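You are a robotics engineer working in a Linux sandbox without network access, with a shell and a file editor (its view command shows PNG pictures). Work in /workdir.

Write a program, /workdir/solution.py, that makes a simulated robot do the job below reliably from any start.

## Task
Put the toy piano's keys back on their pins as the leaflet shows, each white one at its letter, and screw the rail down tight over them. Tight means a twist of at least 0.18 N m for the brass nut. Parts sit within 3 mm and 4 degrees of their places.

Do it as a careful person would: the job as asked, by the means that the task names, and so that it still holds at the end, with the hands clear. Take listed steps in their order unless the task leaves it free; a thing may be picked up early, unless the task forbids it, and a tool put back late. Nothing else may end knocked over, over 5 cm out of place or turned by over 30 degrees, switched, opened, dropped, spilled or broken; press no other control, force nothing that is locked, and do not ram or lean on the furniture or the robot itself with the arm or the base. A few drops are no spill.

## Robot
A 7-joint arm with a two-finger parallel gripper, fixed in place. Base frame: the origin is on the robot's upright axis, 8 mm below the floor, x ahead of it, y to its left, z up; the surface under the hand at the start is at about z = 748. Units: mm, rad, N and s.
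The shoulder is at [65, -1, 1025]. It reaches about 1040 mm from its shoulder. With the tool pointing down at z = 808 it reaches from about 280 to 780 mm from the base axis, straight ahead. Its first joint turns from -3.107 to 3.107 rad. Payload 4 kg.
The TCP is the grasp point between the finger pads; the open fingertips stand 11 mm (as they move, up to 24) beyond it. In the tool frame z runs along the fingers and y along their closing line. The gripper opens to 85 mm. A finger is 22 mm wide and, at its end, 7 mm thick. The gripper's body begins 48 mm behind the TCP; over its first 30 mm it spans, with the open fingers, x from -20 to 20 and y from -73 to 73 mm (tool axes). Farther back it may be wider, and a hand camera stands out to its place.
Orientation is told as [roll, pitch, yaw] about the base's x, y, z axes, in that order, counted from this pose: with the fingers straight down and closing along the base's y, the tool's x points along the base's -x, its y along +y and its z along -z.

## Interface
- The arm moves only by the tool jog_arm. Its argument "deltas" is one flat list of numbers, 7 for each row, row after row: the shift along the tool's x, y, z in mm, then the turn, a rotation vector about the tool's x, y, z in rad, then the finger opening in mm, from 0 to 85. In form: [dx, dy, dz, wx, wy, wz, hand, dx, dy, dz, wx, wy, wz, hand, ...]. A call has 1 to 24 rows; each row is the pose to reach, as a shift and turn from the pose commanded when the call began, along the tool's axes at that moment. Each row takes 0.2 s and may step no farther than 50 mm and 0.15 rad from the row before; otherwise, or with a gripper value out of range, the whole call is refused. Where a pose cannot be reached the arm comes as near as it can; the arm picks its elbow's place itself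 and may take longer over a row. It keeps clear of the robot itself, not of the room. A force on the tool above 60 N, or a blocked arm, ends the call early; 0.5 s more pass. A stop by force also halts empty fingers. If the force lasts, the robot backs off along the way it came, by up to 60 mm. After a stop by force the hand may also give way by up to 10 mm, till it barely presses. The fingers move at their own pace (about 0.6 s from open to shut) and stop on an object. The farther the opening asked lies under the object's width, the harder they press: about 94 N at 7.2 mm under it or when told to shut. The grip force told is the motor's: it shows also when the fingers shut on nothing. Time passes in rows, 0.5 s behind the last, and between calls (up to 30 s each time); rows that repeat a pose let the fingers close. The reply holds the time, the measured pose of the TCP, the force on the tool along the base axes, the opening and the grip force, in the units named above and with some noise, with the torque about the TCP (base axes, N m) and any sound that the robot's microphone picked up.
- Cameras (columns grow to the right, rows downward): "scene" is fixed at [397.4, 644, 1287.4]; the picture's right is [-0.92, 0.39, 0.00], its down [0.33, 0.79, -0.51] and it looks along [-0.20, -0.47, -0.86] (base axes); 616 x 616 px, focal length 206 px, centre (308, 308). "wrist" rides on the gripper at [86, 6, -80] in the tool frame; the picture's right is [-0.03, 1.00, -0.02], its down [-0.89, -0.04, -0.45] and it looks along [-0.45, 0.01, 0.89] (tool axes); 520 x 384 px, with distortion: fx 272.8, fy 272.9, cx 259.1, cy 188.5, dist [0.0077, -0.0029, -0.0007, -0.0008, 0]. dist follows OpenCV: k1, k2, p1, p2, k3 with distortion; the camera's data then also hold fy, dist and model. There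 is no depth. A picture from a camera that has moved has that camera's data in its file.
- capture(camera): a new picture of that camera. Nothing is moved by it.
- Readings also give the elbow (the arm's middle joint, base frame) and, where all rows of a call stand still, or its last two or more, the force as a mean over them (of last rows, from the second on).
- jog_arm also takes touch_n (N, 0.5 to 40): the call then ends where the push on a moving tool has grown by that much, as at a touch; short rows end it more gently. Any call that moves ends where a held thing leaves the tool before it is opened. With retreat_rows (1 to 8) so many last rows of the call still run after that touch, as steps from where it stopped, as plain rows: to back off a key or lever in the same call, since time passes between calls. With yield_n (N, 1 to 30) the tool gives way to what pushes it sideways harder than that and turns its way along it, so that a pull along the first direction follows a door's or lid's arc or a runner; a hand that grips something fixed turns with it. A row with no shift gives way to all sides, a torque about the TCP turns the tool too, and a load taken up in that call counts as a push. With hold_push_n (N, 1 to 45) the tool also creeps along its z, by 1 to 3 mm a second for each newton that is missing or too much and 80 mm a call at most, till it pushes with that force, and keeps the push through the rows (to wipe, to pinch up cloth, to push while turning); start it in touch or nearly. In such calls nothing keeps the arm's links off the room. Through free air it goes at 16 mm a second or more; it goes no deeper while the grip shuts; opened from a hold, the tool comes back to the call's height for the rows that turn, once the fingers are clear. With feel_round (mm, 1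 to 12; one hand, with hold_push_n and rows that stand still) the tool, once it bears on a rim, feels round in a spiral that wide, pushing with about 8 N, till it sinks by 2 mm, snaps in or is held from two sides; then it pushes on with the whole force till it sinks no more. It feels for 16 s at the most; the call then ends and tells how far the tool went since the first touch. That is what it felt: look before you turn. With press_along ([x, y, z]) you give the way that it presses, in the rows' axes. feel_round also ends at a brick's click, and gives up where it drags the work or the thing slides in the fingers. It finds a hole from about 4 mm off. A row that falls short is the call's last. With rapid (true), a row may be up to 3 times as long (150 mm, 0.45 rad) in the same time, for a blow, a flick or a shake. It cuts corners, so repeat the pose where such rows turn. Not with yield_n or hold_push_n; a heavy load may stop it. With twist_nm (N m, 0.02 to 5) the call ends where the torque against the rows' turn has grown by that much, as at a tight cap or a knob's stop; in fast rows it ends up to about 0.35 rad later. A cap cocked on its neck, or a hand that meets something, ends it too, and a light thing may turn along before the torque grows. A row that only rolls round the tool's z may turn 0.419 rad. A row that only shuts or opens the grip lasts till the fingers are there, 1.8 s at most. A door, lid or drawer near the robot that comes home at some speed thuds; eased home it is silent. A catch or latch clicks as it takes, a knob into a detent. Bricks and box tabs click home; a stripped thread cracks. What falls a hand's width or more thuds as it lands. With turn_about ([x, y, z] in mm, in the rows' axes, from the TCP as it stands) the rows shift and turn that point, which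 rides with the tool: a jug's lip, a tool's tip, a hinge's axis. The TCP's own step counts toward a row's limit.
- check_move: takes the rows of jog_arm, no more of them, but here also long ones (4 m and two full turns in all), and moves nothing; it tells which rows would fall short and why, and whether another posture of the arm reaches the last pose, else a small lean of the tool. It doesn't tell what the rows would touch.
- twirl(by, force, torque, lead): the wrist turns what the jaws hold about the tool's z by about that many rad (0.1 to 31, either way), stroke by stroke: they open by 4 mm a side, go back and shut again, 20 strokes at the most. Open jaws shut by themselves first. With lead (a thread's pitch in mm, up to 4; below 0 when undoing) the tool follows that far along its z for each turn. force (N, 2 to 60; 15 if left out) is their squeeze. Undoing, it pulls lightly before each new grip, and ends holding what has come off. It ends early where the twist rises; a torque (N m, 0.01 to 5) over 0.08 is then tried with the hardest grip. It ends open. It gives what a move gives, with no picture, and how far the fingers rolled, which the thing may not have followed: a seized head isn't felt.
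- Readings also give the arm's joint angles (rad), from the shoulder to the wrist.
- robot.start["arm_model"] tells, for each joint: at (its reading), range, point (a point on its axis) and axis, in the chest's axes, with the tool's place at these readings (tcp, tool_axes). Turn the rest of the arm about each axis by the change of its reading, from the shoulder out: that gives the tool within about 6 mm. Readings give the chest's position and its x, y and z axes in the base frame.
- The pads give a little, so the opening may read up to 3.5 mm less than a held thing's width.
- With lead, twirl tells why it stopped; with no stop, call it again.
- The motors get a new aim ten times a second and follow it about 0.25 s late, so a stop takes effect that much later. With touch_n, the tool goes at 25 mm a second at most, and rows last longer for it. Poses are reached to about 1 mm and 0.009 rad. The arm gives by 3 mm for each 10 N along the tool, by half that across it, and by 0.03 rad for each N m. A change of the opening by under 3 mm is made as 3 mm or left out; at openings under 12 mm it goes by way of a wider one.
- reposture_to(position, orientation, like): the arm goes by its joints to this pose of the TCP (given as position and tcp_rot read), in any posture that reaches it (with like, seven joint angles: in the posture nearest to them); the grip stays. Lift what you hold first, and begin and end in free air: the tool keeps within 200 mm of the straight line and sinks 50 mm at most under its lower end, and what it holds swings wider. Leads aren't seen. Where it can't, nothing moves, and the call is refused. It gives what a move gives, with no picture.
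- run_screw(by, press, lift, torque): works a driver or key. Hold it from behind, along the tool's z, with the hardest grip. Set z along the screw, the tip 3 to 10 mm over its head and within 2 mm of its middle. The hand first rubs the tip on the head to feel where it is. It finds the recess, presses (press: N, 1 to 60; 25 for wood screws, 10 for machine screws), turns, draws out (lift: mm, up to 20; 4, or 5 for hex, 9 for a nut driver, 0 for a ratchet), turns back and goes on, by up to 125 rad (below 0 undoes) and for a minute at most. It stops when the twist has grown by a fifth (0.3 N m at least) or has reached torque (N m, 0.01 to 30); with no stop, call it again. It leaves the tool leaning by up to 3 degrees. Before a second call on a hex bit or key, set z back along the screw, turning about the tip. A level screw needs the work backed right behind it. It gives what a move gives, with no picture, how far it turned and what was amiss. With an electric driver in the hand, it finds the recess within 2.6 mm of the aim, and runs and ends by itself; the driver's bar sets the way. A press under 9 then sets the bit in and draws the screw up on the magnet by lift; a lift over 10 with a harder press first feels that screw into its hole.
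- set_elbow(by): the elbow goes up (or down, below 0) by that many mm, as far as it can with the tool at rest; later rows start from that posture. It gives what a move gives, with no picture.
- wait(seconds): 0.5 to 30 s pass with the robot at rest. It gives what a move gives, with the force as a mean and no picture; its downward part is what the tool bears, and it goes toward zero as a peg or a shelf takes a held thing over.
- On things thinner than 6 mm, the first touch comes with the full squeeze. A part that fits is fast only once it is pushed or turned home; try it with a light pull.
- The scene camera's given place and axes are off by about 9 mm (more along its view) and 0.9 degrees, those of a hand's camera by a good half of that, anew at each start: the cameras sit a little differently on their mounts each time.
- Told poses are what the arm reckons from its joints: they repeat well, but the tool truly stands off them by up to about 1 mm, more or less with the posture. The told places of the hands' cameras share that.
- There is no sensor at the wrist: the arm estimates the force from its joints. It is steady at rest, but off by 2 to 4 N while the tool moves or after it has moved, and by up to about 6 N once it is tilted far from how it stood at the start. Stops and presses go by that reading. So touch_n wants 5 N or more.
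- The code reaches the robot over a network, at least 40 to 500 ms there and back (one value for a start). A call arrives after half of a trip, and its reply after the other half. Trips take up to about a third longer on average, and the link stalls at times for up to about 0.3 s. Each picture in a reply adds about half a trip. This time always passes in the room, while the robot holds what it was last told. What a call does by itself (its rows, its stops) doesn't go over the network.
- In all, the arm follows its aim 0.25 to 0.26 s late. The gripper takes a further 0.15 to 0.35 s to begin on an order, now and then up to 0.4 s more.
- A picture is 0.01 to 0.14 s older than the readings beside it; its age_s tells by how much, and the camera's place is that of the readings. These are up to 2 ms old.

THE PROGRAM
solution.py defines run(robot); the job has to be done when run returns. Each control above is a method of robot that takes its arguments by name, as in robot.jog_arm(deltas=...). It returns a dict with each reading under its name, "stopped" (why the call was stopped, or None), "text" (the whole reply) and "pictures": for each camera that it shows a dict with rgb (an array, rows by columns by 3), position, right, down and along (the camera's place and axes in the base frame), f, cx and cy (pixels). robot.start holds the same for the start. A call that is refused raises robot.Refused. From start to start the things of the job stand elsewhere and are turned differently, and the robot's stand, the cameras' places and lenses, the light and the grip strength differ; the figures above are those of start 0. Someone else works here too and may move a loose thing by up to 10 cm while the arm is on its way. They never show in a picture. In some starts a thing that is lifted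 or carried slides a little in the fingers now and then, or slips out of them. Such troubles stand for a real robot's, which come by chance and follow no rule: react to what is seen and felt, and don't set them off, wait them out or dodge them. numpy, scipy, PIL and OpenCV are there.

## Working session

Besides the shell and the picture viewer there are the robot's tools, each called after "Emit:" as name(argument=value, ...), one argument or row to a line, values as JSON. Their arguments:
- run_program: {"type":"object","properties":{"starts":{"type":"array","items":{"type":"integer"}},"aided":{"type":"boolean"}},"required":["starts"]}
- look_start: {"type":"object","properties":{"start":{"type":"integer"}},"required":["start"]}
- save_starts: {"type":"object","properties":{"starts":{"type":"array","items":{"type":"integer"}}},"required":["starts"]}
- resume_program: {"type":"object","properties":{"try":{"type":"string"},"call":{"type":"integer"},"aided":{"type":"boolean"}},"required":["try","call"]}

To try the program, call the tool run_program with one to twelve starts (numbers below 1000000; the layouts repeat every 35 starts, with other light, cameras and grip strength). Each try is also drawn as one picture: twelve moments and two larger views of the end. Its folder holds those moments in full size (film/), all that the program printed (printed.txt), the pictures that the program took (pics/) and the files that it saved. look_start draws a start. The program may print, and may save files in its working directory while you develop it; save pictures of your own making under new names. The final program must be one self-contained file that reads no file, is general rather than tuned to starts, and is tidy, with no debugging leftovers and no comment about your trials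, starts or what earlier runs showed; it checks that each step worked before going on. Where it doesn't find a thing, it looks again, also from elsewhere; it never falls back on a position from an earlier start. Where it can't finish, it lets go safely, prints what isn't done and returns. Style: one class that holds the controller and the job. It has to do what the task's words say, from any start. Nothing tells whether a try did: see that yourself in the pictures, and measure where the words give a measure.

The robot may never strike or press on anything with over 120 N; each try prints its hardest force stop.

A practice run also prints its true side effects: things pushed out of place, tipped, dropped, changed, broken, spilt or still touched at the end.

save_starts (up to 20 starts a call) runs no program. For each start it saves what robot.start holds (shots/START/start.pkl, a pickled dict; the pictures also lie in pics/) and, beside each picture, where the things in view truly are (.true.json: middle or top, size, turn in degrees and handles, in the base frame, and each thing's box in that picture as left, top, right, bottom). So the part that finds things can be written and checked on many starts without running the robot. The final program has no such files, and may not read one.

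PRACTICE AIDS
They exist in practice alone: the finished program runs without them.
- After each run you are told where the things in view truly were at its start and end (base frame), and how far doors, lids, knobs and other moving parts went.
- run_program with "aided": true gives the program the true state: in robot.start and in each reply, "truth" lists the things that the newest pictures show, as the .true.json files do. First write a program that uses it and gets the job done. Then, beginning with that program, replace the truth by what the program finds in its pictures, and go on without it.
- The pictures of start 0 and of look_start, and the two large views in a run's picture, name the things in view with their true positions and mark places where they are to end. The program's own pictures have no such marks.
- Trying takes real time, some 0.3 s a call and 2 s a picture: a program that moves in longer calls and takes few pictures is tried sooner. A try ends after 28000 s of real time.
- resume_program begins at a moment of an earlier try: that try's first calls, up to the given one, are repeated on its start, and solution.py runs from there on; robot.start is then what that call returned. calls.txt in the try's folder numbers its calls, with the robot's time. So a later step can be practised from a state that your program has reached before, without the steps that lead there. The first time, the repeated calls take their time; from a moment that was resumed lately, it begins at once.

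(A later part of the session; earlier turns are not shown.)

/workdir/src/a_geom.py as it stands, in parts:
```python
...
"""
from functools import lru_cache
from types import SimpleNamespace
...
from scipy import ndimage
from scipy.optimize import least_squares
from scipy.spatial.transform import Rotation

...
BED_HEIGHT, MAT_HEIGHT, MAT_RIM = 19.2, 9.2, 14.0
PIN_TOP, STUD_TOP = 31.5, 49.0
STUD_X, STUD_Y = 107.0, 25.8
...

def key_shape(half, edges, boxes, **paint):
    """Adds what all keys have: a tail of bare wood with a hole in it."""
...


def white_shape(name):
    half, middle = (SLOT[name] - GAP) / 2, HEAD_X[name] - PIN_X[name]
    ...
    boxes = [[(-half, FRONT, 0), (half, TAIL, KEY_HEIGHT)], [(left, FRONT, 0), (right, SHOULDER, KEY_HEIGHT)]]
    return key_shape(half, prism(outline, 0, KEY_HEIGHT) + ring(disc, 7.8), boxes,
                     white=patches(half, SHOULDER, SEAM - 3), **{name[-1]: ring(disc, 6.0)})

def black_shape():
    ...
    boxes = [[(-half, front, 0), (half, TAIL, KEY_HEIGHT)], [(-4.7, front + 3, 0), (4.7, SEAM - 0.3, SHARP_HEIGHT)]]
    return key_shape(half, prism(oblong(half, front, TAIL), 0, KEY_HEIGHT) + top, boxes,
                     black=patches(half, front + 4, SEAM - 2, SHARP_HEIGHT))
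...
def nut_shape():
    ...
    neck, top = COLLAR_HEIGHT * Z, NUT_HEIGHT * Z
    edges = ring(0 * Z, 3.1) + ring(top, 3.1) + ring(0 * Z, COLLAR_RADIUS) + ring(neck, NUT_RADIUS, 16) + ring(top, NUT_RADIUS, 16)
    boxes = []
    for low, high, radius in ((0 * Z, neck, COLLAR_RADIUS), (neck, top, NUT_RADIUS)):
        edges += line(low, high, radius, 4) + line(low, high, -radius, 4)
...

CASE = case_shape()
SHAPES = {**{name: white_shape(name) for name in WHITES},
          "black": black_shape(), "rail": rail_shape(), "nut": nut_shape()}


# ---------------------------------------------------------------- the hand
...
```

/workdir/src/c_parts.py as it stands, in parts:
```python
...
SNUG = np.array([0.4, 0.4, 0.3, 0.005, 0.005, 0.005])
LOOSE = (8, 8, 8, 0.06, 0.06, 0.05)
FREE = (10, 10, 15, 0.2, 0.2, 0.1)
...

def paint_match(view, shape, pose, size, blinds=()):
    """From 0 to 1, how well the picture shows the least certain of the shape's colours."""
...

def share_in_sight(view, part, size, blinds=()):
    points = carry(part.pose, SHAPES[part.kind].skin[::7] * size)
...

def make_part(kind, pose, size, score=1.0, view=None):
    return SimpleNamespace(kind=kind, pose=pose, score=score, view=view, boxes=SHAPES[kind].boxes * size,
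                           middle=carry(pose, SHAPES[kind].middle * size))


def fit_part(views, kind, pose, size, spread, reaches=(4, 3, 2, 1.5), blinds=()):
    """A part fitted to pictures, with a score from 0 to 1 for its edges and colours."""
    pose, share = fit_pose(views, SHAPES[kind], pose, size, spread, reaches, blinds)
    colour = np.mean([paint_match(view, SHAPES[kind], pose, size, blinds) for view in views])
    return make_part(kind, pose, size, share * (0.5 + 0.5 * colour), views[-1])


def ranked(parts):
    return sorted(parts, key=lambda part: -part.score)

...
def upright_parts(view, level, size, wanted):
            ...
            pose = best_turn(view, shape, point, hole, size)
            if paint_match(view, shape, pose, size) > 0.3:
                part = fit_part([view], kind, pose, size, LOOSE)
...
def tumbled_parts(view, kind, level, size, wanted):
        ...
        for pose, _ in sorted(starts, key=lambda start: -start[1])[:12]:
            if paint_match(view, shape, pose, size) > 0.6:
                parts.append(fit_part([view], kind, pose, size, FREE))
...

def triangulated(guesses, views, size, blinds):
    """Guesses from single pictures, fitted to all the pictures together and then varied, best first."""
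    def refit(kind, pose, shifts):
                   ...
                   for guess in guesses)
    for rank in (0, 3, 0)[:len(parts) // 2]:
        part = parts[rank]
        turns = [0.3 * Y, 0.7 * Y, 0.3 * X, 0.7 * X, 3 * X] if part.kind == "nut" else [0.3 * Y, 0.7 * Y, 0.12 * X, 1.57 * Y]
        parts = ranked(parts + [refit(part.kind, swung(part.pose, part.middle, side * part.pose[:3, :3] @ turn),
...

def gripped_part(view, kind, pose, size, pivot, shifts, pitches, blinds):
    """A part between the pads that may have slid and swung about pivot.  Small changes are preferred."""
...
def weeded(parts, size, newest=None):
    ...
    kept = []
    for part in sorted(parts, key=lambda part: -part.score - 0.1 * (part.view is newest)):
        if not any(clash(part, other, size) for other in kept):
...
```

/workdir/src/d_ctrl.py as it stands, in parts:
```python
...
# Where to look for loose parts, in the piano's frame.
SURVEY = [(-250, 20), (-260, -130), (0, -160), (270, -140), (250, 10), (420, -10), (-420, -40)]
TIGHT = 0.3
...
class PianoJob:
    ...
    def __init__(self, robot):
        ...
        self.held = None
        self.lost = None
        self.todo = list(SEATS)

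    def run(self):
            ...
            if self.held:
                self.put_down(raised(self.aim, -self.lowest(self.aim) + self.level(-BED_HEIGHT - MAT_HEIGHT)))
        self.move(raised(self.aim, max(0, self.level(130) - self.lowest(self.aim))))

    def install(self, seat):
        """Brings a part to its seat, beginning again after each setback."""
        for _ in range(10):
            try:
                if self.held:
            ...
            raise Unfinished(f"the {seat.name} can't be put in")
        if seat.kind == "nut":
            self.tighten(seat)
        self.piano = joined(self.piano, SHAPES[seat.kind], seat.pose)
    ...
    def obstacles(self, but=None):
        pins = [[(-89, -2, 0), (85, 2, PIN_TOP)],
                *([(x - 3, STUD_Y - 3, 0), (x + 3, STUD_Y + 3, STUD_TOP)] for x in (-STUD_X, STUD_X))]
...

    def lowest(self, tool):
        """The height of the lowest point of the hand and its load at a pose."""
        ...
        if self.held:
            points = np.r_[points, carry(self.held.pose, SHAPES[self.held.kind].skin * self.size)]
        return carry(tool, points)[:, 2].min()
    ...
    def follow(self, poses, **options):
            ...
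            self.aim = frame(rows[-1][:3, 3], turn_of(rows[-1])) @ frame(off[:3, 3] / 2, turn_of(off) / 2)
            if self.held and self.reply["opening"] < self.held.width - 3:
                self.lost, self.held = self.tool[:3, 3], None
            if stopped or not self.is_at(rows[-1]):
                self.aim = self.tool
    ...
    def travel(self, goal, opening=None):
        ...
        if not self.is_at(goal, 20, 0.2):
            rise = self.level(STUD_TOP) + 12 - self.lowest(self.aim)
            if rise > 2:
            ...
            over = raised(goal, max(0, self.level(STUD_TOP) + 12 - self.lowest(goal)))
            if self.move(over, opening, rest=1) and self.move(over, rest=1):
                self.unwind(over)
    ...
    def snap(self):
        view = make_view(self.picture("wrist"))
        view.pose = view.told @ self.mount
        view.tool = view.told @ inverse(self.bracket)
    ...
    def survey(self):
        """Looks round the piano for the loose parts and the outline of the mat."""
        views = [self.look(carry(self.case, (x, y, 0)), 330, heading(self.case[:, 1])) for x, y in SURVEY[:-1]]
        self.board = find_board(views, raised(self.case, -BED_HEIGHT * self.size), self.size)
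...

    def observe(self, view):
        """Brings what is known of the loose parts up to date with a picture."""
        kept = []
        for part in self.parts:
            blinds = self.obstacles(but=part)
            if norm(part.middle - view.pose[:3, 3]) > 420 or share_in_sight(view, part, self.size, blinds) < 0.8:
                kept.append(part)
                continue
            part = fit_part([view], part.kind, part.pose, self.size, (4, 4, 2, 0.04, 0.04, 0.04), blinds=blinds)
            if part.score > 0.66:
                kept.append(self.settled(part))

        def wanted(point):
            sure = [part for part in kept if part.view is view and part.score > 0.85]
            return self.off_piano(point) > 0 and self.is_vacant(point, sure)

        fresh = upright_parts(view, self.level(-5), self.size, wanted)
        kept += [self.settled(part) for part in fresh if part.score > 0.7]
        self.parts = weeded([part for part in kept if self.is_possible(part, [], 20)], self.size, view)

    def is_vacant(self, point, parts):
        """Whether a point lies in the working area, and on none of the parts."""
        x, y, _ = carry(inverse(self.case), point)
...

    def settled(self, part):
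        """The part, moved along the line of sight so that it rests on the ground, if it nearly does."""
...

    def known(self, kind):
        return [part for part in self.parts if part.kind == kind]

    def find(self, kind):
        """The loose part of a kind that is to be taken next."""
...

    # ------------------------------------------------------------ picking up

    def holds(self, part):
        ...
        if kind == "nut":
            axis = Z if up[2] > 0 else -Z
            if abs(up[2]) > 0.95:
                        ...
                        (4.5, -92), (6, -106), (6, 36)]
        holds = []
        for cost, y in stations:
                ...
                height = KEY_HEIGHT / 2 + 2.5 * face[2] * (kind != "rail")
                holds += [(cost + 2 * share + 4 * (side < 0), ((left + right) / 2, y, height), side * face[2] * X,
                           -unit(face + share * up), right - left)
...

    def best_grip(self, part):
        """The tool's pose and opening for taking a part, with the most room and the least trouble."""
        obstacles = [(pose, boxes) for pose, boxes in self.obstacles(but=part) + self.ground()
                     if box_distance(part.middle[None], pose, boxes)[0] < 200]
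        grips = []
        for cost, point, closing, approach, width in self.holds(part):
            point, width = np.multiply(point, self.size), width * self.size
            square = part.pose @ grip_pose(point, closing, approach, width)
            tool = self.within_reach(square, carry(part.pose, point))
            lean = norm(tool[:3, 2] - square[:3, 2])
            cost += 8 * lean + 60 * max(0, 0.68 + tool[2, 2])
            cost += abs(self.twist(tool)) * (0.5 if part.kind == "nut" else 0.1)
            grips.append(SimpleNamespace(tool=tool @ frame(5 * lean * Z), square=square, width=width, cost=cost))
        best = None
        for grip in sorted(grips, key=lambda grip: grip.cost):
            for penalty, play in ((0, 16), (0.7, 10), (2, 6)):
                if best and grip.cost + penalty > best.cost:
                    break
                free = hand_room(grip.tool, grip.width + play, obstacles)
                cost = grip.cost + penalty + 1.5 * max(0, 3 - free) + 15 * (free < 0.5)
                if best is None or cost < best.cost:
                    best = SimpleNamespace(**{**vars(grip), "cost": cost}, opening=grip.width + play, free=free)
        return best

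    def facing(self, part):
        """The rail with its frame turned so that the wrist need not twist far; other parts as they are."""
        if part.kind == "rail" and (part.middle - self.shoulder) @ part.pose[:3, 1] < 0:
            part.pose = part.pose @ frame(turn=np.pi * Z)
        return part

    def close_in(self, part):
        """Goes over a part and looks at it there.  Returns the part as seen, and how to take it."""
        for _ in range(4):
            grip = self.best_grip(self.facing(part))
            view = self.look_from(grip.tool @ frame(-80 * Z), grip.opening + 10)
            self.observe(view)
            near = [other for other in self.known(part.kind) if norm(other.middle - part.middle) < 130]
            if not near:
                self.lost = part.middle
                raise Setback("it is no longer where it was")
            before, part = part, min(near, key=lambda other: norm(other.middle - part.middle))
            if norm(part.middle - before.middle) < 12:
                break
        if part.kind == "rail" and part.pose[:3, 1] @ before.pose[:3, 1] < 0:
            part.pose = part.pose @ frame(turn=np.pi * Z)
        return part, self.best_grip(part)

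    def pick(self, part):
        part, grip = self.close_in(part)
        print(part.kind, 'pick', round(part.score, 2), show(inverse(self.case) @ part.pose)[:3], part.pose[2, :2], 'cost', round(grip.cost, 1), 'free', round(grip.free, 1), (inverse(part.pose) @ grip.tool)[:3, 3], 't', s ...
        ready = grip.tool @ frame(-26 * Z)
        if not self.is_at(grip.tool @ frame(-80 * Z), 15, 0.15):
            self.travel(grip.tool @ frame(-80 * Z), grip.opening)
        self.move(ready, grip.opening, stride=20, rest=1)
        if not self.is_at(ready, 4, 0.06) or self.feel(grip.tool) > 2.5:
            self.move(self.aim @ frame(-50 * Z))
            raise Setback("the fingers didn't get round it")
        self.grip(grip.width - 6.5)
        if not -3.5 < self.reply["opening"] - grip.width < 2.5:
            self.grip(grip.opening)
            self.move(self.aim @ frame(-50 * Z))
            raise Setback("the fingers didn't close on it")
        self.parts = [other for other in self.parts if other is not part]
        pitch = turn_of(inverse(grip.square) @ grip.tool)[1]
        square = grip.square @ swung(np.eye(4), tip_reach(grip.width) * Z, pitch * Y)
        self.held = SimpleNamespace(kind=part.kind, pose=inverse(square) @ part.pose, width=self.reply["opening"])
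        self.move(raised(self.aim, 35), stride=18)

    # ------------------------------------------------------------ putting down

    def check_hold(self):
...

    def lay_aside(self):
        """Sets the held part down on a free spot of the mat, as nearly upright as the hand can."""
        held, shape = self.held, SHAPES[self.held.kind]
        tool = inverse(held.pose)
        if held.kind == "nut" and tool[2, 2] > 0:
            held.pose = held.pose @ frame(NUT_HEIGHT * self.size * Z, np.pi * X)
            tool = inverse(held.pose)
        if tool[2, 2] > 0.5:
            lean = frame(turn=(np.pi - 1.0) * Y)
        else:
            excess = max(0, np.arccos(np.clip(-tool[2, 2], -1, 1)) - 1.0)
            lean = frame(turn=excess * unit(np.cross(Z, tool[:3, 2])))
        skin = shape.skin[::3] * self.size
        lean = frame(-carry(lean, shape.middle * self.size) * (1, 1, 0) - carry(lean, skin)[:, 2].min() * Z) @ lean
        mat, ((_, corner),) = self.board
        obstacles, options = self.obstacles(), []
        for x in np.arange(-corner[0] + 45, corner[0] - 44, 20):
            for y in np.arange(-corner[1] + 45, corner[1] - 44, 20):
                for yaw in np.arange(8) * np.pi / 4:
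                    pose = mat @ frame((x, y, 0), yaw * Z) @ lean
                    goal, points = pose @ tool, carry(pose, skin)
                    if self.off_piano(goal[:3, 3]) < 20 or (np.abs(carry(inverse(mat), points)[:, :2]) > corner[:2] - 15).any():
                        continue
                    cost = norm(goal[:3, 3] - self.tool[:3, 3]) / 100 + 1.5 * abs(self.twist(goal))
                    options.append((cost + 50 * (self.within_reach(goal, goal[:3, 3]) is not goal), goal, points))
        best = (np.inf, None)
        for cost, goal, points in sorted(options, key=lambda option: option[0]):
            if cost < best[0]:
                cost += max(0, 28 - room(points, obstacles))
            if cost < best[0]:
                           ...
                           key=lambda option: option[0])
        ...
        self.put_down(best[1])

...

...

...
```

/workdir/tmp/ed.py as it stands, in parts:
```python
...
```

View /workdir/tmp/a.png

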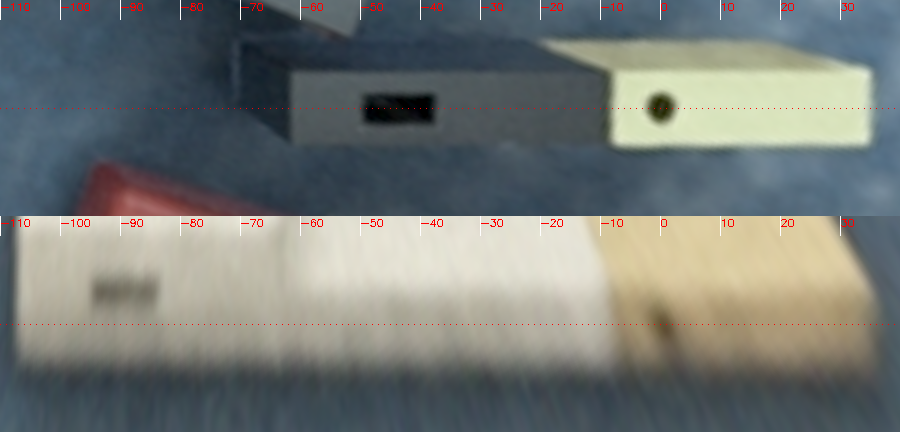

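```bash
cd /workdir && cp -r src tmp/src_bak1 && python3 - <<'EOF'
exec(open('/workdir/tmp/ed.py').read())
sub(A,'from scipy.optimize import least_squares\n','')
sub(A,'PIN_TOP, STUD_TOP = 31.5, 49.0','PIN_TOP, GUIDE_TOP, STUD_TOP = 31.5, 11.0, 49.0\nWHITE_GUIDE, BLACK_GUIDE = -89.0, -44.0')
between(A,'def key_shape(','def white_shape','''def key_shape(half, guide, edges, boxes, **paint):
    """Adds what all keys have: a tail of bare wood with a hole through it, and a slot for the guide pin."""
    seam = loop([(-half, SEAM, 0), (half, SEAM, 0), (half, SEAM, KEY_HEIGHT), (-half, SEAM, KEY_HEIGHT)])
    hole = ring(0 * Z, 2.4, 8) + ring(KEY_HEIGHT * Z, 2.4, 8)
    slot = loop([(guide[0] + x, guide[1] + y, 0) for x, y in oblong(2.4, -6, 6)])
    return make_shape(edges + seam + hole + slot, boxes, wood=patches(half, 7, TAIL), **paint)


''')
sub(A,'return key_shape(half, prism(outline','return key_shape(half, (middle, WHITE_GUIDE), prism(outline')
sub(A,'return key_shape(half, prism(oblong','return key_shape(half, (0, BLACK_GUIDE), prism(oblong')
sub(A,'''    edges = ring(0 * Z, 3.1) + ring(top, 3.1) + ring(0 * Z, COLLAR_RADIUS) + ring(neck, NUT_RADIUS, 16) + ring(top, NUT_RADIUS, 16)
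''','''    edges = ring(0 * Z, 3.1) + ring(top, 3.1) + ring(0 * Z, COLLAR_RADIUS)
    edges += ring(neck, NUT_RADIUS, 16) + ring(top, NUT_RADIUS, 16)
''')
sub(A,'''CASE = case_shape()
''','''CASE = case_shape()
PINS = np.array([[(-89, -1.5, 0), (85, 1.5, PIN_TOP)],
                 *([(-85, y - 1.5, 0), (85, y + 1.5, GUIDE_TOP)] for y in (WHITE_GUIDE, BLACK_GUIDE)),
                 *([(x - 3, STUD_Y - 3, 0), (x + 3, STUD_Y + 3, STUD_TOP)] for x in (-STUD_X, STUD_X))])
''')
sub(C,'LOOSE = (8,','FLAT = (3, 3, 0.3, 0.003, 0.003, 0.04)\nLOOSE = (8,')
between(C,'def paint_match(','def share_in_sight','''def paint_match(views, shape, pose, size, blinds=()):
    """From 0 to 1, how well the pictures show the least certain of the shape's colours."""
    matches = {name: [] for name in shape.paint}
    for view in views:
        cast, light = np.ones(3, np.float32), 255
        for name, points in shape.paint.items():
            points = carry(pose, points * size)
            facing = box_distance(points + unit(view.pose[:3, 3] - points), pose, shape.boxes * size) > 0.3
            points = points[facing & in_sight(view, points, [(pose, grown(shape.boxes * size, -0.05)), *blinds])]
            if len(points) > 1:
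                colours = sample(view.image, project(view, points))
                too_light = name in ("black", "hole") and colours[:, 0].mean() > 0.8 * light
                matches[name].extend(has_colour(colours / cast, name) & (not too_light))
                cast = np.median(colours, axis=0) + 1 if name == "white" else cast
                light = colours[:, 0].mean()
    return min(1.0, min((np.mean(match) for match in matches.values() if match), default=0) / 0.45)


''')
between(C,'def make_part(','def ranked','''def make_part(kind, pose, size, score=1.0, view=None):
    """A loose part.  It is sure once its height and lean are known, flat if it stands upright on level ground."""
    return SimpleNamespace(kind=kind, pose=pose, score=score, view=view, sure=False, flat=False,
                           boxes=SHAPES[kind].boxes * size, middle=carry(pose, SHAPES[kind].middle * size))


def fit_part(views, kind, pose, size, spread, reaches=(4, 3, 2, 1.5), blinds=()):
    """A part fitted to pictures, with a score from 0 to 1 for its edges and colours."""
    pose, share = fit_pose(views, SHAPES[kind], pose, size, spread, reaches, blinds)
    colour = paint_match(views, SHAPES[kind], pose, size, blinds)
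    return make_part(kind, pose, size, share * (0.5 + 0.5 * colour), views[-1])


''')
sub(C,'if paint_match(view, shape, pose, size) > 0.3','if paint_match([view], shape, pose, size) > 0.3')
sub(C,'if paint_match(view, shape, pose, size) > 0.6','if paint_match([view], shape, pose, size) > 0.6')
between(C,'''        turns = [0.3 * Y, 0.7''','def gripped_part','''        turns = [0.3 * Y, 0.7 * Y, 1.5 * Y, 3 * Y, *([0.3 * X, 0.7 * X] if part.kind == "nut" else [0.12 * X])]
        parts = ranked(parts + [refit(part.kind, swung(part.pose, part.middle, side * part.pose[:3, :3] @ turn),
                                      lattice(4, *1.5 * np.eye(3))) for turn in turns for side in (1, -1)])
    if parts and parts[0].kind in WHITES:
        best = parts[0]
        parts = ranked(parts + [refit(kind, swung(best.pose, best.middle, roll * best.pose[:3, 1]),
                                      lattice(8, best.pose[:3, 0])) for kind in rivals for roll in (0, np.pi)])
    return parts


''')
sub(C,'''def triangulated(guesses, views, size, blinds):
    """Guesses from single pictures, fitted to all the pictures together and then varied, best first."""''','''def triangulated(guesses, views, size, blinds, rivals):
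    """Guesses from single pictures, fitted to all the pictures together and then varied, best first.

    A white key is also tried as each of the rival white keys.
    """''')
sub(C,"for rank in (0, 3, 0)[:len(parts) // 2]:","for rank in (0, 3, 0) if parts else ():")
sub(C,"key=lambda part: -part.score - 0.1 * (part.view is newest))","key=lambda part: -part.score - 0.1 * (part.view is newest) - 0.1 * part.sure)")

sub(D,'''        self.lost = None
        self.todo''','''        self.hints = []
        self.snags = []
        self.view = None
        self.todo''')
between(D,'''        for _ in range(10):
            try:''','''        if seat.kind == "nut":
            self.tighten''','''        self.snags = []
        for _ in range(16):
            try:
                if self.held:
                    self.lay_aside()
                self.pick(self.first_to_take(self.find(seat.kind)))
                self.insert(seat)
                break
            except Setback as setback:
                print(f"{seat.name}: {setback}")
        else:
            raise Unfinished(f"the {seat.name} can't be put in")
''')
between(D,'''        pins = [[(-89''','    def lowest','''        return [(self.case, np.r_[self.piano.boxes, PINS] * self.size), self.leaflet(),
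                *((part.pose, part.boxes) for part in self.parts if part is not but)]

    def skin(self, part):
        return carry(part.pose, SHAPES[part.kind].skin * self.size)

''')
sub(D,"points = np.r_[points, carry(self.held.pose, SHAPES[self.held.kind].skin * self.size)]","points = np.r_[points, self.skin(self.held)]")
sub(D,'''            if self.held and self.reply["opening"] < self.held.width - 3:
                self.lost, self.held = self.tool[:3, 3], None
''','''            if self.held and (self.reply["opening"] < self.held.width - 3 or "left the tool" in (stopped or "")):
                self.part_with()
''')
between(D,'''            rise = self.level(STUD_TOP)''','''            if self.move(over, opening, rest=1)''','''            safe = max([self.level(STUD_TOP), *(self.skin(part)[:, 2].max() for part in self.parts)]) + 12
            if self.lowest(self.aim) < safe - 2:
                self.move(raised(self.aim, safe - self.lowest(self.aim)))
            over = raised(goal, max(0, safe - self.lowest(goal)))
''')
sub(D,'''        view = make_view(self.picture("wrist"))
        view.pose''','''        view = self.view = make_view(self.picture("wrist"))
        view.pose''')
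between(D,'    def observe(','    def is_vacant','''    def observe(self, view):
        """Brings what is known of the loose parts up to date with a picture."""
        kept, confirmed = [], []
        for part in self.parts:
            blinds = self.obstacles(but=part)
            if norm(part.middle - view.pose[:3, 3]) > 420 or share_in_sight(view, part, self.size, blinds) < 0.75:
                kept.append(part)
                continue
            spread = FLAT if part.flat else SNUG if part.sure else (4, 4, 2, 0.04, 0.04, 0.04)
            seen = fit_part([view], part.kind, part.pose, self.size, spread, blinds=blinds)
            if seen.score < min(0.66, 0.8 * part.score):
                self.hints.append((part.kind, part.middle))
                continue
            kept.append(part if part.sure and not part.flat else self.settled(seen, blinds))
            if seen.score > 0.85 or kept[-1] is part:
                confirmed.append(seen)
        fresh = upright_parts(view, self.level(-5), self.size,
                              lambda point: self.off_piano(point) > 0 and self.is_vacant(point, confirmed))
        kept += [self.settled(part) for part in fresh if part.score > 0.7]
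        self.parts = weeded([part for part in kept if self.is_possible(part, [], 20)], self.size, view)

''')
between(D,'    def settled(','    def known','''    def settled(self, part, blinds=()):
        """The part as it stands flat on the mat or the table, if its picture bears that out."""
        shape, ray = SHAPES[part.kind], part.middle - part.view.pose[:3, 3]
        for ground in (-BED_HEIGHT, -BED_HEIGHT - MAT_HEIGHT):
            middle = part.middle + ray * (self.level(ground + shape.middle[2]) - part.middle[2]) / ray[2]
            pose = frame(middle, heading(part.pose[:, 0]) * Z) @ frame(-shape.middle * self.size)
            borne = room(np.array([[*middle[:2], self.level(ground - 3)]]), self.ground()) < -2
            if part.pose[2, 2] > 0.96 and borne and room(carry(pose, shape.skin * self.size), self.ground()) > -2:
                flat = fit_part([part.view], part.kind, pose, self.size, FLAT, blinds=blinds)
                if flat.score > part.score - 0.08:
                    flat.flat = flat.sure = True
                    return flat
        return part

''')
between(D,'    def find(self','    # ------------------------------------------------------------ picking up','''    def forget(self, part):
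        self.parts = [other for other in self.parts if other is not part]

    def find(self, kind):
        """The loose part of a kind that is to go in next.  It is looked for first where one was last known."""
        needed = sum(seat.kind == kind for seat in self.todo)
        spots = [np.r_[point[:2], self.level(0)] for name, point in self.hints if name == kind][::-1][:3]
        for side in (0, 1.3):
            if spots and sum(part.sure for part in self.known(kind)) < needed:
                self.search(kind, needed, spots, side, 0.68)
        self.hints = [hint for hint in self.hints if hint[0] != kind]
        for side, least in ((0, 0.68), (1.3, 0.63), (-1.3, 0.57)):
            if not self.known(kind):
                self.search(kind, 1, spots[:1] + [carry(self.case, (x, y, 0)) for x, y in SURVEY + FARTHER], side, least)
        if not self.known(kind):
            raise Unfinished(f"a part ({kind}) is not to be found")
        return min(self.known(kind), key=lambda part: self.best_grip(part).cost - 10 * part.score - 2 * part.flat
                   - 100 * (self.off_piano(part.middle) < 0))

    def search(self, kind, count, spots, side, least):
        """Looks at the spots till count parts of a kind are known, however they lie."""
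        def done():
            return sum(part.sure for part in self.known(kind)) >= count

        views = []
        for spot in spots:
            views.append(self.look(spot, 300, heading(self.case[:, 1]) + side))
            self.observe(views[-1])
            for part in self.known(kind):
                if not part.sure and not done():
                    self.examine(part, least)
            if done():
                return
        guesses = [part for view in views for part in self.guesses(view, kind, view.pose[:3, 3], 400)]
        for guess in weeded(guesses, self.size)[:2 + len(views) // 2]:
            if not done() and self.is_possible(guess, self.parts, 20):
                self.examine(guess, least)

    def guesses(self, view, kind, spot, radius):
        """Where near a spot a picture may show a part of a kind that isn't known, on the ground or the piano."""
        parts = []
        for height, low, high in ((-13, 0, 1000), (22, -1000, 30)):
            parts += tumbled_parts(view, kind, self.level(height), self.size,
                                   lambda point: norm((point - spot)[:2]) < radius
                                   and low < self.off_piano(point) < high and self.is_vacant(point, self.parts))
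        return ranked(part for part in parts if self.is_possible(part, self.parts, 12))

    def is_possible(self, part, others, slack):
        """Whether a part lies neither deep in the ground or the case nor in the others or a seated part."""
        seated = [make_part(seat.kind, self.place_of(seat), self.size) for seat in SEATS[:-len(self.todo)]]
        return (room(self.skin(part)[::5], [*self.ground(), (self.case, CASE.boxes * self.size)]) > -slack
                and not any(clash(part, other, self.size) for other in others + seated))

    def examine(self, guess, least):
        """Looks at a guessed part from three sides and takes note of what the pictures agree on."""
        def best_of(guesses):
            rivals = [seat.kind for seat in self.todo if seat.kind in WHITES and not self.known(seat.kind)]
            parts = triangulated(guesses, views, self.size, self.obstacles(), rivals)
            return next((part for part in parts if self.is_possible(part, self.parts, 3.5)), None)

        self.forget(guess)
        outward = heading(guess.middle - self.shoulder)
        views = [self.look(guess.middle, 215, outward + side, 0.5) for side in (-1.9, 1.9, 0)]
        best = best_of([guess])
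        if not best or best.score < 0.82:
            best = best_of([guess] + [part for view in views
                                      for part in self.guesses(view, guess.kind, guess.middle, 60)[:10]])
        print('examine', guess.kind, guess.middle.round(), round(guess.score, 2), best and (best.kind, round(best.score, 2), best.middle.round(), best.pose[2, :3]))  #DBG
        if best and best.score > least:
            best.sure = True
            self.parts.append(self.settled(best, self.obstacles()) if best.pose[2, 2] > 0.998 else best)

''')
sub(D,'''SURVEY = [(-250, 20), (-260, -130), (0, -160), (270, -140), (250, 10), (420, -10), (-420, -40)]''','''SURVEY = [(-250, 20), (-260, -130), (0, -160), (270, -140), (250, 10), (420, -10)]
FARTHER = [(430, -160), (330, 140), (0, 10), (-330, 140), (-430, -40)]''')
sub(D,"for x, y in SURVEY[:-1]]","for x, y in SURVEY]")
between(D,'''            axis = Z if up[2] > 0 else -Z''','''        holds = []''','''            axis, middle = Z if up[2] > -0.2 else -Z, (COLLAR_HEIGHT + NUT_HEIGHT) / 2 * Z
            closings = [np.array([np.cos(a), np.sin(a), 0]) for a in np.arange(24) * np.pi / 12]
            if up[2] > 0.95:
                return [(cost, height * Z, way, -Z, 26) for way in closings for cost, height in ((0, 4.5), (2, 9))]
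            if up[2] < -0.95:
                return [(cost - 3 * slant, height * Z, way, Z + slant * np.cross(Z, way), 26)
                        for way in closings for slant in (0, 0.8) for cost, height in ((3, 11), (4, 6))]
            closing = unit(np.cross(up, Z))
            return [(share + 1 + height / 3, middle + height * unit(axis + share * up), side * closing, -axis - share * up, 26)
                    for side in (1, -1) for share in (0, 0.5, 1, 2, 6) for height in (-4.5, -1.5)]
        if kind == "rail":
            stations = [(0.03 * abs(y - 20), y) for y in (20, 5, 35, -15, 55, -35)]
        elif kind == "black":
            stations = [(0, -29), (0.2, -23), (0.2, -36), (0.5, -44), (1, -52), (3, -62), (3, 24), (5, 36), (8, 8)]
        else:
            stations = [(0, -37), (0.2, -29), (0.3, -47), (0.6, -20), (1.5, -76), (3, 20), (4, 32), (4.5, -92),
                        (8, -8), (8, 6), (9, -106)]
''')
sub(D,"cost + 2 * share + 4 * (side < 0)","cost + 2 * share + 7 * (side < 0)")
between(D,'    def best_grip(','    def facing','''    def best_grip(self, part):
        """The tool's pose and opening for taking a part, with the most room and the least trouble."""
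        obstacles = [(pose, boxes) for pose, boxes in self.obstacles(but=part) + self.ground()
                     if box_distance(part.middle[None], pose, boxes)[0] < 200]
        grips = []
        for cost, point, closing, approach, width in self.holds(part):
            point, width = np.multiply(point, self.size), width * self.size
            square = part.pose @ grip_pose(point, closing, approach, width)
            tool = self.within_reach(square, carry(part.pose, point))
            lean = norm(tool[:3, 2] - square[:3, 2])
            cost += 8 * lean + 60 * max(0, 0.68 + tool[2, 2])
            cost += abs(self.twist(tool)) * (0.5 if part.kind == "nut" else 0.1)
            cost += 6 * sum(norm((snag - tool)[:3, 3]) < 12 and abs(snag[:, 1] @ tool[:, 1]) > 0.8 for snag in self.snags)
            grips.append(SimpleNamespace(tool=tool, width=width, cost=cost))
        best = None
        for grip in sorted(grips, key=lambda grip: grip.cost):
            for penalty, play in ((0, 16), (0.7, 10), (2, 6)):
                if best and grip.cost + penalty > best.cost:
                    break
                free = hand_room(grip.tool, grip.width + play, obstacles)
                cost = grip.cost + penalty + 1.5 * max(0, 3 - free) + 15 * (free < 0.3)
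                if best is None or cost < best.cost:
                    best = SimpleNamespace(**{**vars(grip), "cost": cost}, opening=grip.width + play, free=free)
        return best

    def first_to_take(self, part):
        """The part itself, or a neighbour that leaves the fingers no room round it."""
        if self.best_grip(part).free > 0:
            return part
        near = [other for other in self.parts if room(self.skin(part), [(other.pose, other.boxes)]) < 12]
        return min(near, key=lambda other: self.best_grip(other).cost)

''')
between(D,'    def close_in(','    def lay_aside','''    def close_in(self, part):
        """Takes a close look at a part, following it if it has been moved.  Returns it as seen."""
        for _ in range(4):
            before = self.facing(part)
            if part.flat:
                grip = self.best_grip(part)
                self.observe(self.look_from(grip.tool @ frame(-80 * Z), grip.opening + 10))
            elif not part.sure or part.view is not self.view:
                self.examine(part, min(0.66, part.score - 0.05))
            near = [other for other in self.known(part.kind) if other.view is self.view]
            part = min(near, key=lambda other: norm(other.middle - before.middle), default=None)
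            if part is None or norm(part.middle - before.middle) > 130:
                self.forget(before)
                self.hints.append((before.kind, before.middle))
                raise Setback("it is no longer where it was")
            if part.sure and (not part.flat or before.flat and norm(part.middle - before.middle) < 12):
                break
        if part.kind == "rail" and part.pose[:3, 1] @ before.pose[:3, 1] < 0:
            part.pose = part.pose @ frame(turn=np.pi * Z)
        return part

    def pick(self, part):
        part = self.close_in(part)
        grip = self.best_grip(part)
        print(part.kind, 'pick', round(part.score, 2), show(inverse(self.case) @ part.pose)[:3], 'flat' if part.flat else part.pose[2, :3], 'cost', round(grip.cost, 1), 'free', round(grip.free, 1), (inverse(part.pose) @ grip.tool)[:3, 3].round(), 't', self.reply['clock'])  #DBG
        over, ready = grip.tool @ frame(-80 * Z), grip.tool @ frame(-30 * Z)
        if not self.is_at(over, 15, 0.15):
            self.travel(over, grip.opening)
        self.move(ready, grip.opening, stride=20, rest=1)
        if not self.is_at(ready, 4, 0.06) or self.feel(grip.tool) > 2.5:
            self.snags.append(grip.tool)
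            self.move(over)
            raise Setback("the fingers didn't get round it")
        self.grip(grip.width - 6.5)
        if not -3.5 < self.reply["opening"] - grip.width < 3:
            self.snags.append(grip.tool)
            self.grip(min(85, max(grip.opening, self.reply["opening"] + 4)))
            self.move(over)
            raise Setback("the fingers didn't close on it")
        self.forget(part)
        miss = (inverse(grip.tool) @ self.tool)[:3, 3] * (1, 0, 1)
        self.held = SimpleNamespace(kind=part.kind, pose=frame(-miss) @ inverse(grip.tool) @ part.pose,
                                    width=self.reply["opening"])
        if part.flat:
            seen = self.measure_hold(lattice(90, 0.5 * self.tool[:3, 0]), [0])
            if seen.score < 0.6 or norm(seen.middle - part.middle) > 5:
                self.snags.append(grip.tool)
                self.release()
                raise Setback("it has shifted under the fingers")
        self.move(raised(self.aim, 35), stride=18)

    # ------------------------------------------------------------ putting down

    def measure_hold(self, shifts, pitches):
        """Takes a picture and measures in it how the part sits in the fingers, given how it may have moved."""
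        view, held = self.snap(), self.held
        pivot = carry(view.tool, (tip_reach(held.width) - 3) * Z)
        part = gripped_part(view, held.kind, view.tool @ held.pose, self.size, pivot, shifts, pitches,
                            [(self.case, self.piano.boxes * self.size)])
        print('   held', show(inverse(held.pose) @ inverse(view.tool) @ part.pose), round(part.score, 2))  #DBG
        if part.score > 0.6:
            held.pose = inverse(view.tool) @ part.pose
        return part

    def check_hold(self):
        """Sees whether the carried part has slid, and returns it as it now hangs."""
        before, nut = self.held.pose, self.held.kind == "nut"
        ahead, _, down = self.tool[:3, :3].T
        part = self.measure_hold(lattice(18, 0.5 * ahead, 0.35 * down) + 2 * down,
                                 [0] if nut else np.sinh(np.arange(-12, 13) / 6) / 6)
        # One picture can't tell which way a round nut has slid.
        if part.score < 0.6 or nut and norm((self.held.pose - before)[:3, 3]) > 1.8:
            raise Setback("it has slid in the fingers")
        return part

    def part_with(self):
        """Notes where the held part has left the hand."""
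        self.hints.append((self.held.kind, carry(self.tool @ self.held.pose, SHAPES[self.held.kind].middle)))
        self.held = None

    def release(self):
        opening = self.held.width + 6
        self.part_with()
        self.grip(opening)
        self.move(self.aim @ frame(-55 * Z), stride=20, rest=1)

''')
between(D,'    def lay_aside','    def tool_for','''    def lay_aside(self):
        """Sets the held part down on a free spot of the mat, as nearly upright as the hand can."""
        held, shape = self.held, SHAPES[self.held.kind]
        tool, skin = inverse(held.pose), shape.skin * self.size
        slant = np.arccos(np.clip(-tool[2, 2], -1, 1))
        axis = unit(np.cross(Z, tool[:3, 2]))
        if slant > 2.3:
            axis = tool[:3, 1] if held.kind == "nut" else Y * np.sign(axis[1] + 1e-6)
        leans = [frame(turn=angle * axis) for angle in sorted(np.arange(-157, 158) / 50, key=abs)]
        lean = next(lean for lean in leans if (lean @ tool)[2, 2] < -np.cos(1.0)
                    and carry(lean @ tool, hand_skin(round(held.width + 6)))[:, 2].min() > carry(lean, skin)[:, 2].min() - 2
                    or lean is leans[-1])
        lean = frame(-carry(lean, shape.middle * self.size) * (1, 1, 0) - carry(lean, skin)[:, 2].min() * Z) @ lean
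        margin = 14 if lean[2, 2] > 0.98 else 28
        regrip = frame(-shape.middle * (1, 1, 0)) @ grip_pose(np.array([0, -33 * (held.kind != "nut"), 11]), X, -Z, 13)
        mat, ((_, corner),) = self.board
        obstacles, options = self.obstacles(), []
        for x, y, _ in lattice(25, 15 * X, 15 * Y):
            if min(corner[:2] - np.abs([x, y])) < 35 or self.off_piano(carry(mat, (x, y, 0))) < 30:
                continue
            for yaw in np.arange(12) * np.pi / 6:
                spot = mat @ frame((x, y, 0), yaw * Z)
                goal = spot @ lean @ tool
                options.append((norm((goal - self.tool)[:3, 3]) / 100 + abs(self.twist(goal)), spot, goal))
        best = (np.inf, None)
        for cost, spot, goal in sorted(options, key=lambda option: option[0]):
            points = carry(spot @ lean, skin[::7])
            for penalty in (lambda: max(0, margin + (np.abs(carry(inverse(mat), points)) - corner)[:, :2].max()),
                            lambda: 30 * max(0, 1 - room(points, obstacles) / margin) ** 2,
                            lambda: 50 * (self.within_reach(goal, goal[:3, 3]) is not goal),
                            lambda: 4 * max(0, 8 - hand_room(goal, held.width + 6, obstacles)),
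                            lambda: 2 * max(0, 5 - hand_room(spot @ regrip, 26, obstacles))):
                cost += penalty() if cost < best[0] else 0
            best = min(best, (cost, goal), key=lambda option: option[0])
        print('lay aside', round(best[0], 1), show(inverse(self.case) @ best[1] @ held.pose)[:3], 'lean', np.degrees(np.arccos([lean[2, 2], -best[1][2, 2]])).round())  #DBG
        self.travel(raised(best[1], 30))
        self.feel(best[1])
        self.release()

''')
sub(D,'''                self.put_down(raised(self.aim, -self.lowest(self.aim) + self.level(-BED_HEIGHT - MAT_HEIGHT)))
''','''                with suppress(Setback):
                    self.lay_aside()
''')
sub(A,'from functools import','from contextlib import suppress\nfrom functools import')
sub(D,'if goal[2, 2] < -0.95 and camera_at_hole:','if self.held.kind == seat.kind and goal[2, 2] < -0.9 and camera_at_hole:')
between(D,'    def insert(','    def feels_home','''    def lower(self, seat):
        """Lowers the held part over its pin or studs, as far as the fingers can go."""
        for attempt, nudge in enumerate(((0, 0), (0, 0), (0, 1.2), (0, -1.2), (1.2, 0), (-1.2, 0))):
            self.line_up(seat)
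            # A nut only slides over the stud's plain end; the other parts go all the way down.
            low = max(self.release_height(seat), 6.5 * (seat.kind == "nut"))
            shift = frame(self.case[:3, :2] @ nudge)
            if any(nudge):
                self.move(shift @ self.aim)
            over = self.aim
            self.feel(shift @ raised(self.tool_for(seat), low))
            height = (self.tool - self.tool_for(seat))[2, 3]
            print('   down', round(height, 1), low, self.reply['force'])  #DBG
            if height < low + 2.5 or attempt > 0 and height < seat.entry / 2:
                return
            self.move(raised(over, 6), stride=10)
        raise Setback("it doesn't go on")

    def insert(self, seat):
        """Puts the held part on its pin or studs, lets go, and makes sure that it sits there."""
        goal = self.tool_for(seat)
        try:
            self.lower(seat)
            self.release()
        except Setback:
            # What slips out right over its seat may have fallen into it.
            if self.held or norm((self.tool - goal)[:2, 3]) > 8:
                raise
            self.move(raised(goal, 70), rest=1)
        height, share = self.seen_in(seat, self.snap())
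        if seat.kind == "nut" and share < 0.6:
            raise Setback("it isn't on its stud")
        if seat.kind != "nut" and (share < 0.85 or height > 2) and not self.feels_home(seat):
            raise Setback("it isn't down in its place")
        self.hints.pop()

    def seen_in(self, seat, view):
        """How far a part's highest end stands over its seat in a picture, and how sure that is."""
        place, shape = self.place_of(seat), SHAPES[seat.kind]
        fits = [fit_pose([view], shape, raised(place, height), self.size, (0.3, 0.3, 3, 0.04, 0.02, 0.01), (3, 2, 1.5),
                         [(self.case, self.piano.boxes * self.size)]) for height in (0, 3, 6, 9)]
        pose, share = max(fits, key=lambda fit: fit[1])
        off = inverse(place) @ pose
        print('   seated', show(off), round(share, 2))  #DBG
        return carry(off, shape.boxes[0] * Y * self.size)[:, 2].max(), share * (norm(off[:2, 3]) < 3)

''')
between(D,'''            if heights and seat.kind != "rail":''','''            self.feel(raised(goal, -7))''','''            if heights and seat.kind != "rail":
                self.move(raised(goal, 15 + max(0, heights[0])))
            else:
                self.travel(raised(goal, 35), 0.0)
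''')
sub(D,'''            self.move(raised(goal, 15))
        print('   felt\'''','''            self.move(raised(self.aim, 15))
        print('   felt\'''')
sub(D,"np.clip(self.seen_in(seat)[0], 0, 7))","np.clip(self.seen_in(seat, self.view)[0], 0, 7))")
s=open('/workdir/tmp/lib.py').read().replace("j.lost=None;","j.hints=[]; j.snags=[]; j.view=None;"); open('/workdir/tmp/lib.py','w').write(s)
EOF
sed -i 's/\[(j.case,j.piano.boxes\*j.size)\])/[(j.case,j.piano.boxes*j.size)],WHITES[n:])/; s/lambda p:norm((p-m)\[:2\])<60/m,60/' tmp/t11.py; export OMP_NUM_THREADS=1; timeout 560 python3 tmp/t11.py | head -1
```

```text
5:57 black 90: 0.75 e1 91 | 5:60 F 90: 0.79 e1 89 | 5:63 black 96: 0.84 e1 96 | 5:66 black 90: 0.78 e0 89 | 5:69 A 46: 0.85 e1 48 | 5:72 black 90: 0.84 e75 88 | 5:75 B 90: 0.87 e1 91 | 5:78 high C 52: 0.83 e0 51 | 5:81 rail 90: 0.82 e1 89 | 5:84 nut 90: 0.60 e7 99 | 7:50 black 90: 0.76 e1 89 | 7:53 black 90: 0.71 e3 91 | 7:56 black 90: 0.71 e1 90 | 7:59 black 90: 0.72 e1 96 | 7:62 B 90: 0.85 e1 89 | 7:65 nut 46: 0.82 e1 47 | 7:68 nut 46: 0.88 e1 46 | 5:69 black None: 0.34 | 5:69 nut None: 0.54 | 5:69 G None: 0.84 | 5:78 nut None: 0.69 | 5:78 F None: 0.70 | 5:78 rail None: | 2:104 nut 180: 0.82 e1 177 | 2:117 nut None: 0.58 | 2:119 nut None: | 2:134 nut None: 0.68 | 2:138 nut None: 0.71 | 2:142 nut None: 0.74 | 2:144 nut None: 0.55 | 2:146 nut None: 0.70 | 2:148 nut None: 0.49 | 0:63 black None: 0.55 | 0:67 black None: 0.52 | 0:72 black None: 0.58 | 0:76 black None: 0.70 | 0:101 black None: 0.55 | 0:105 black None: 0.68 128.62357306480408
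```

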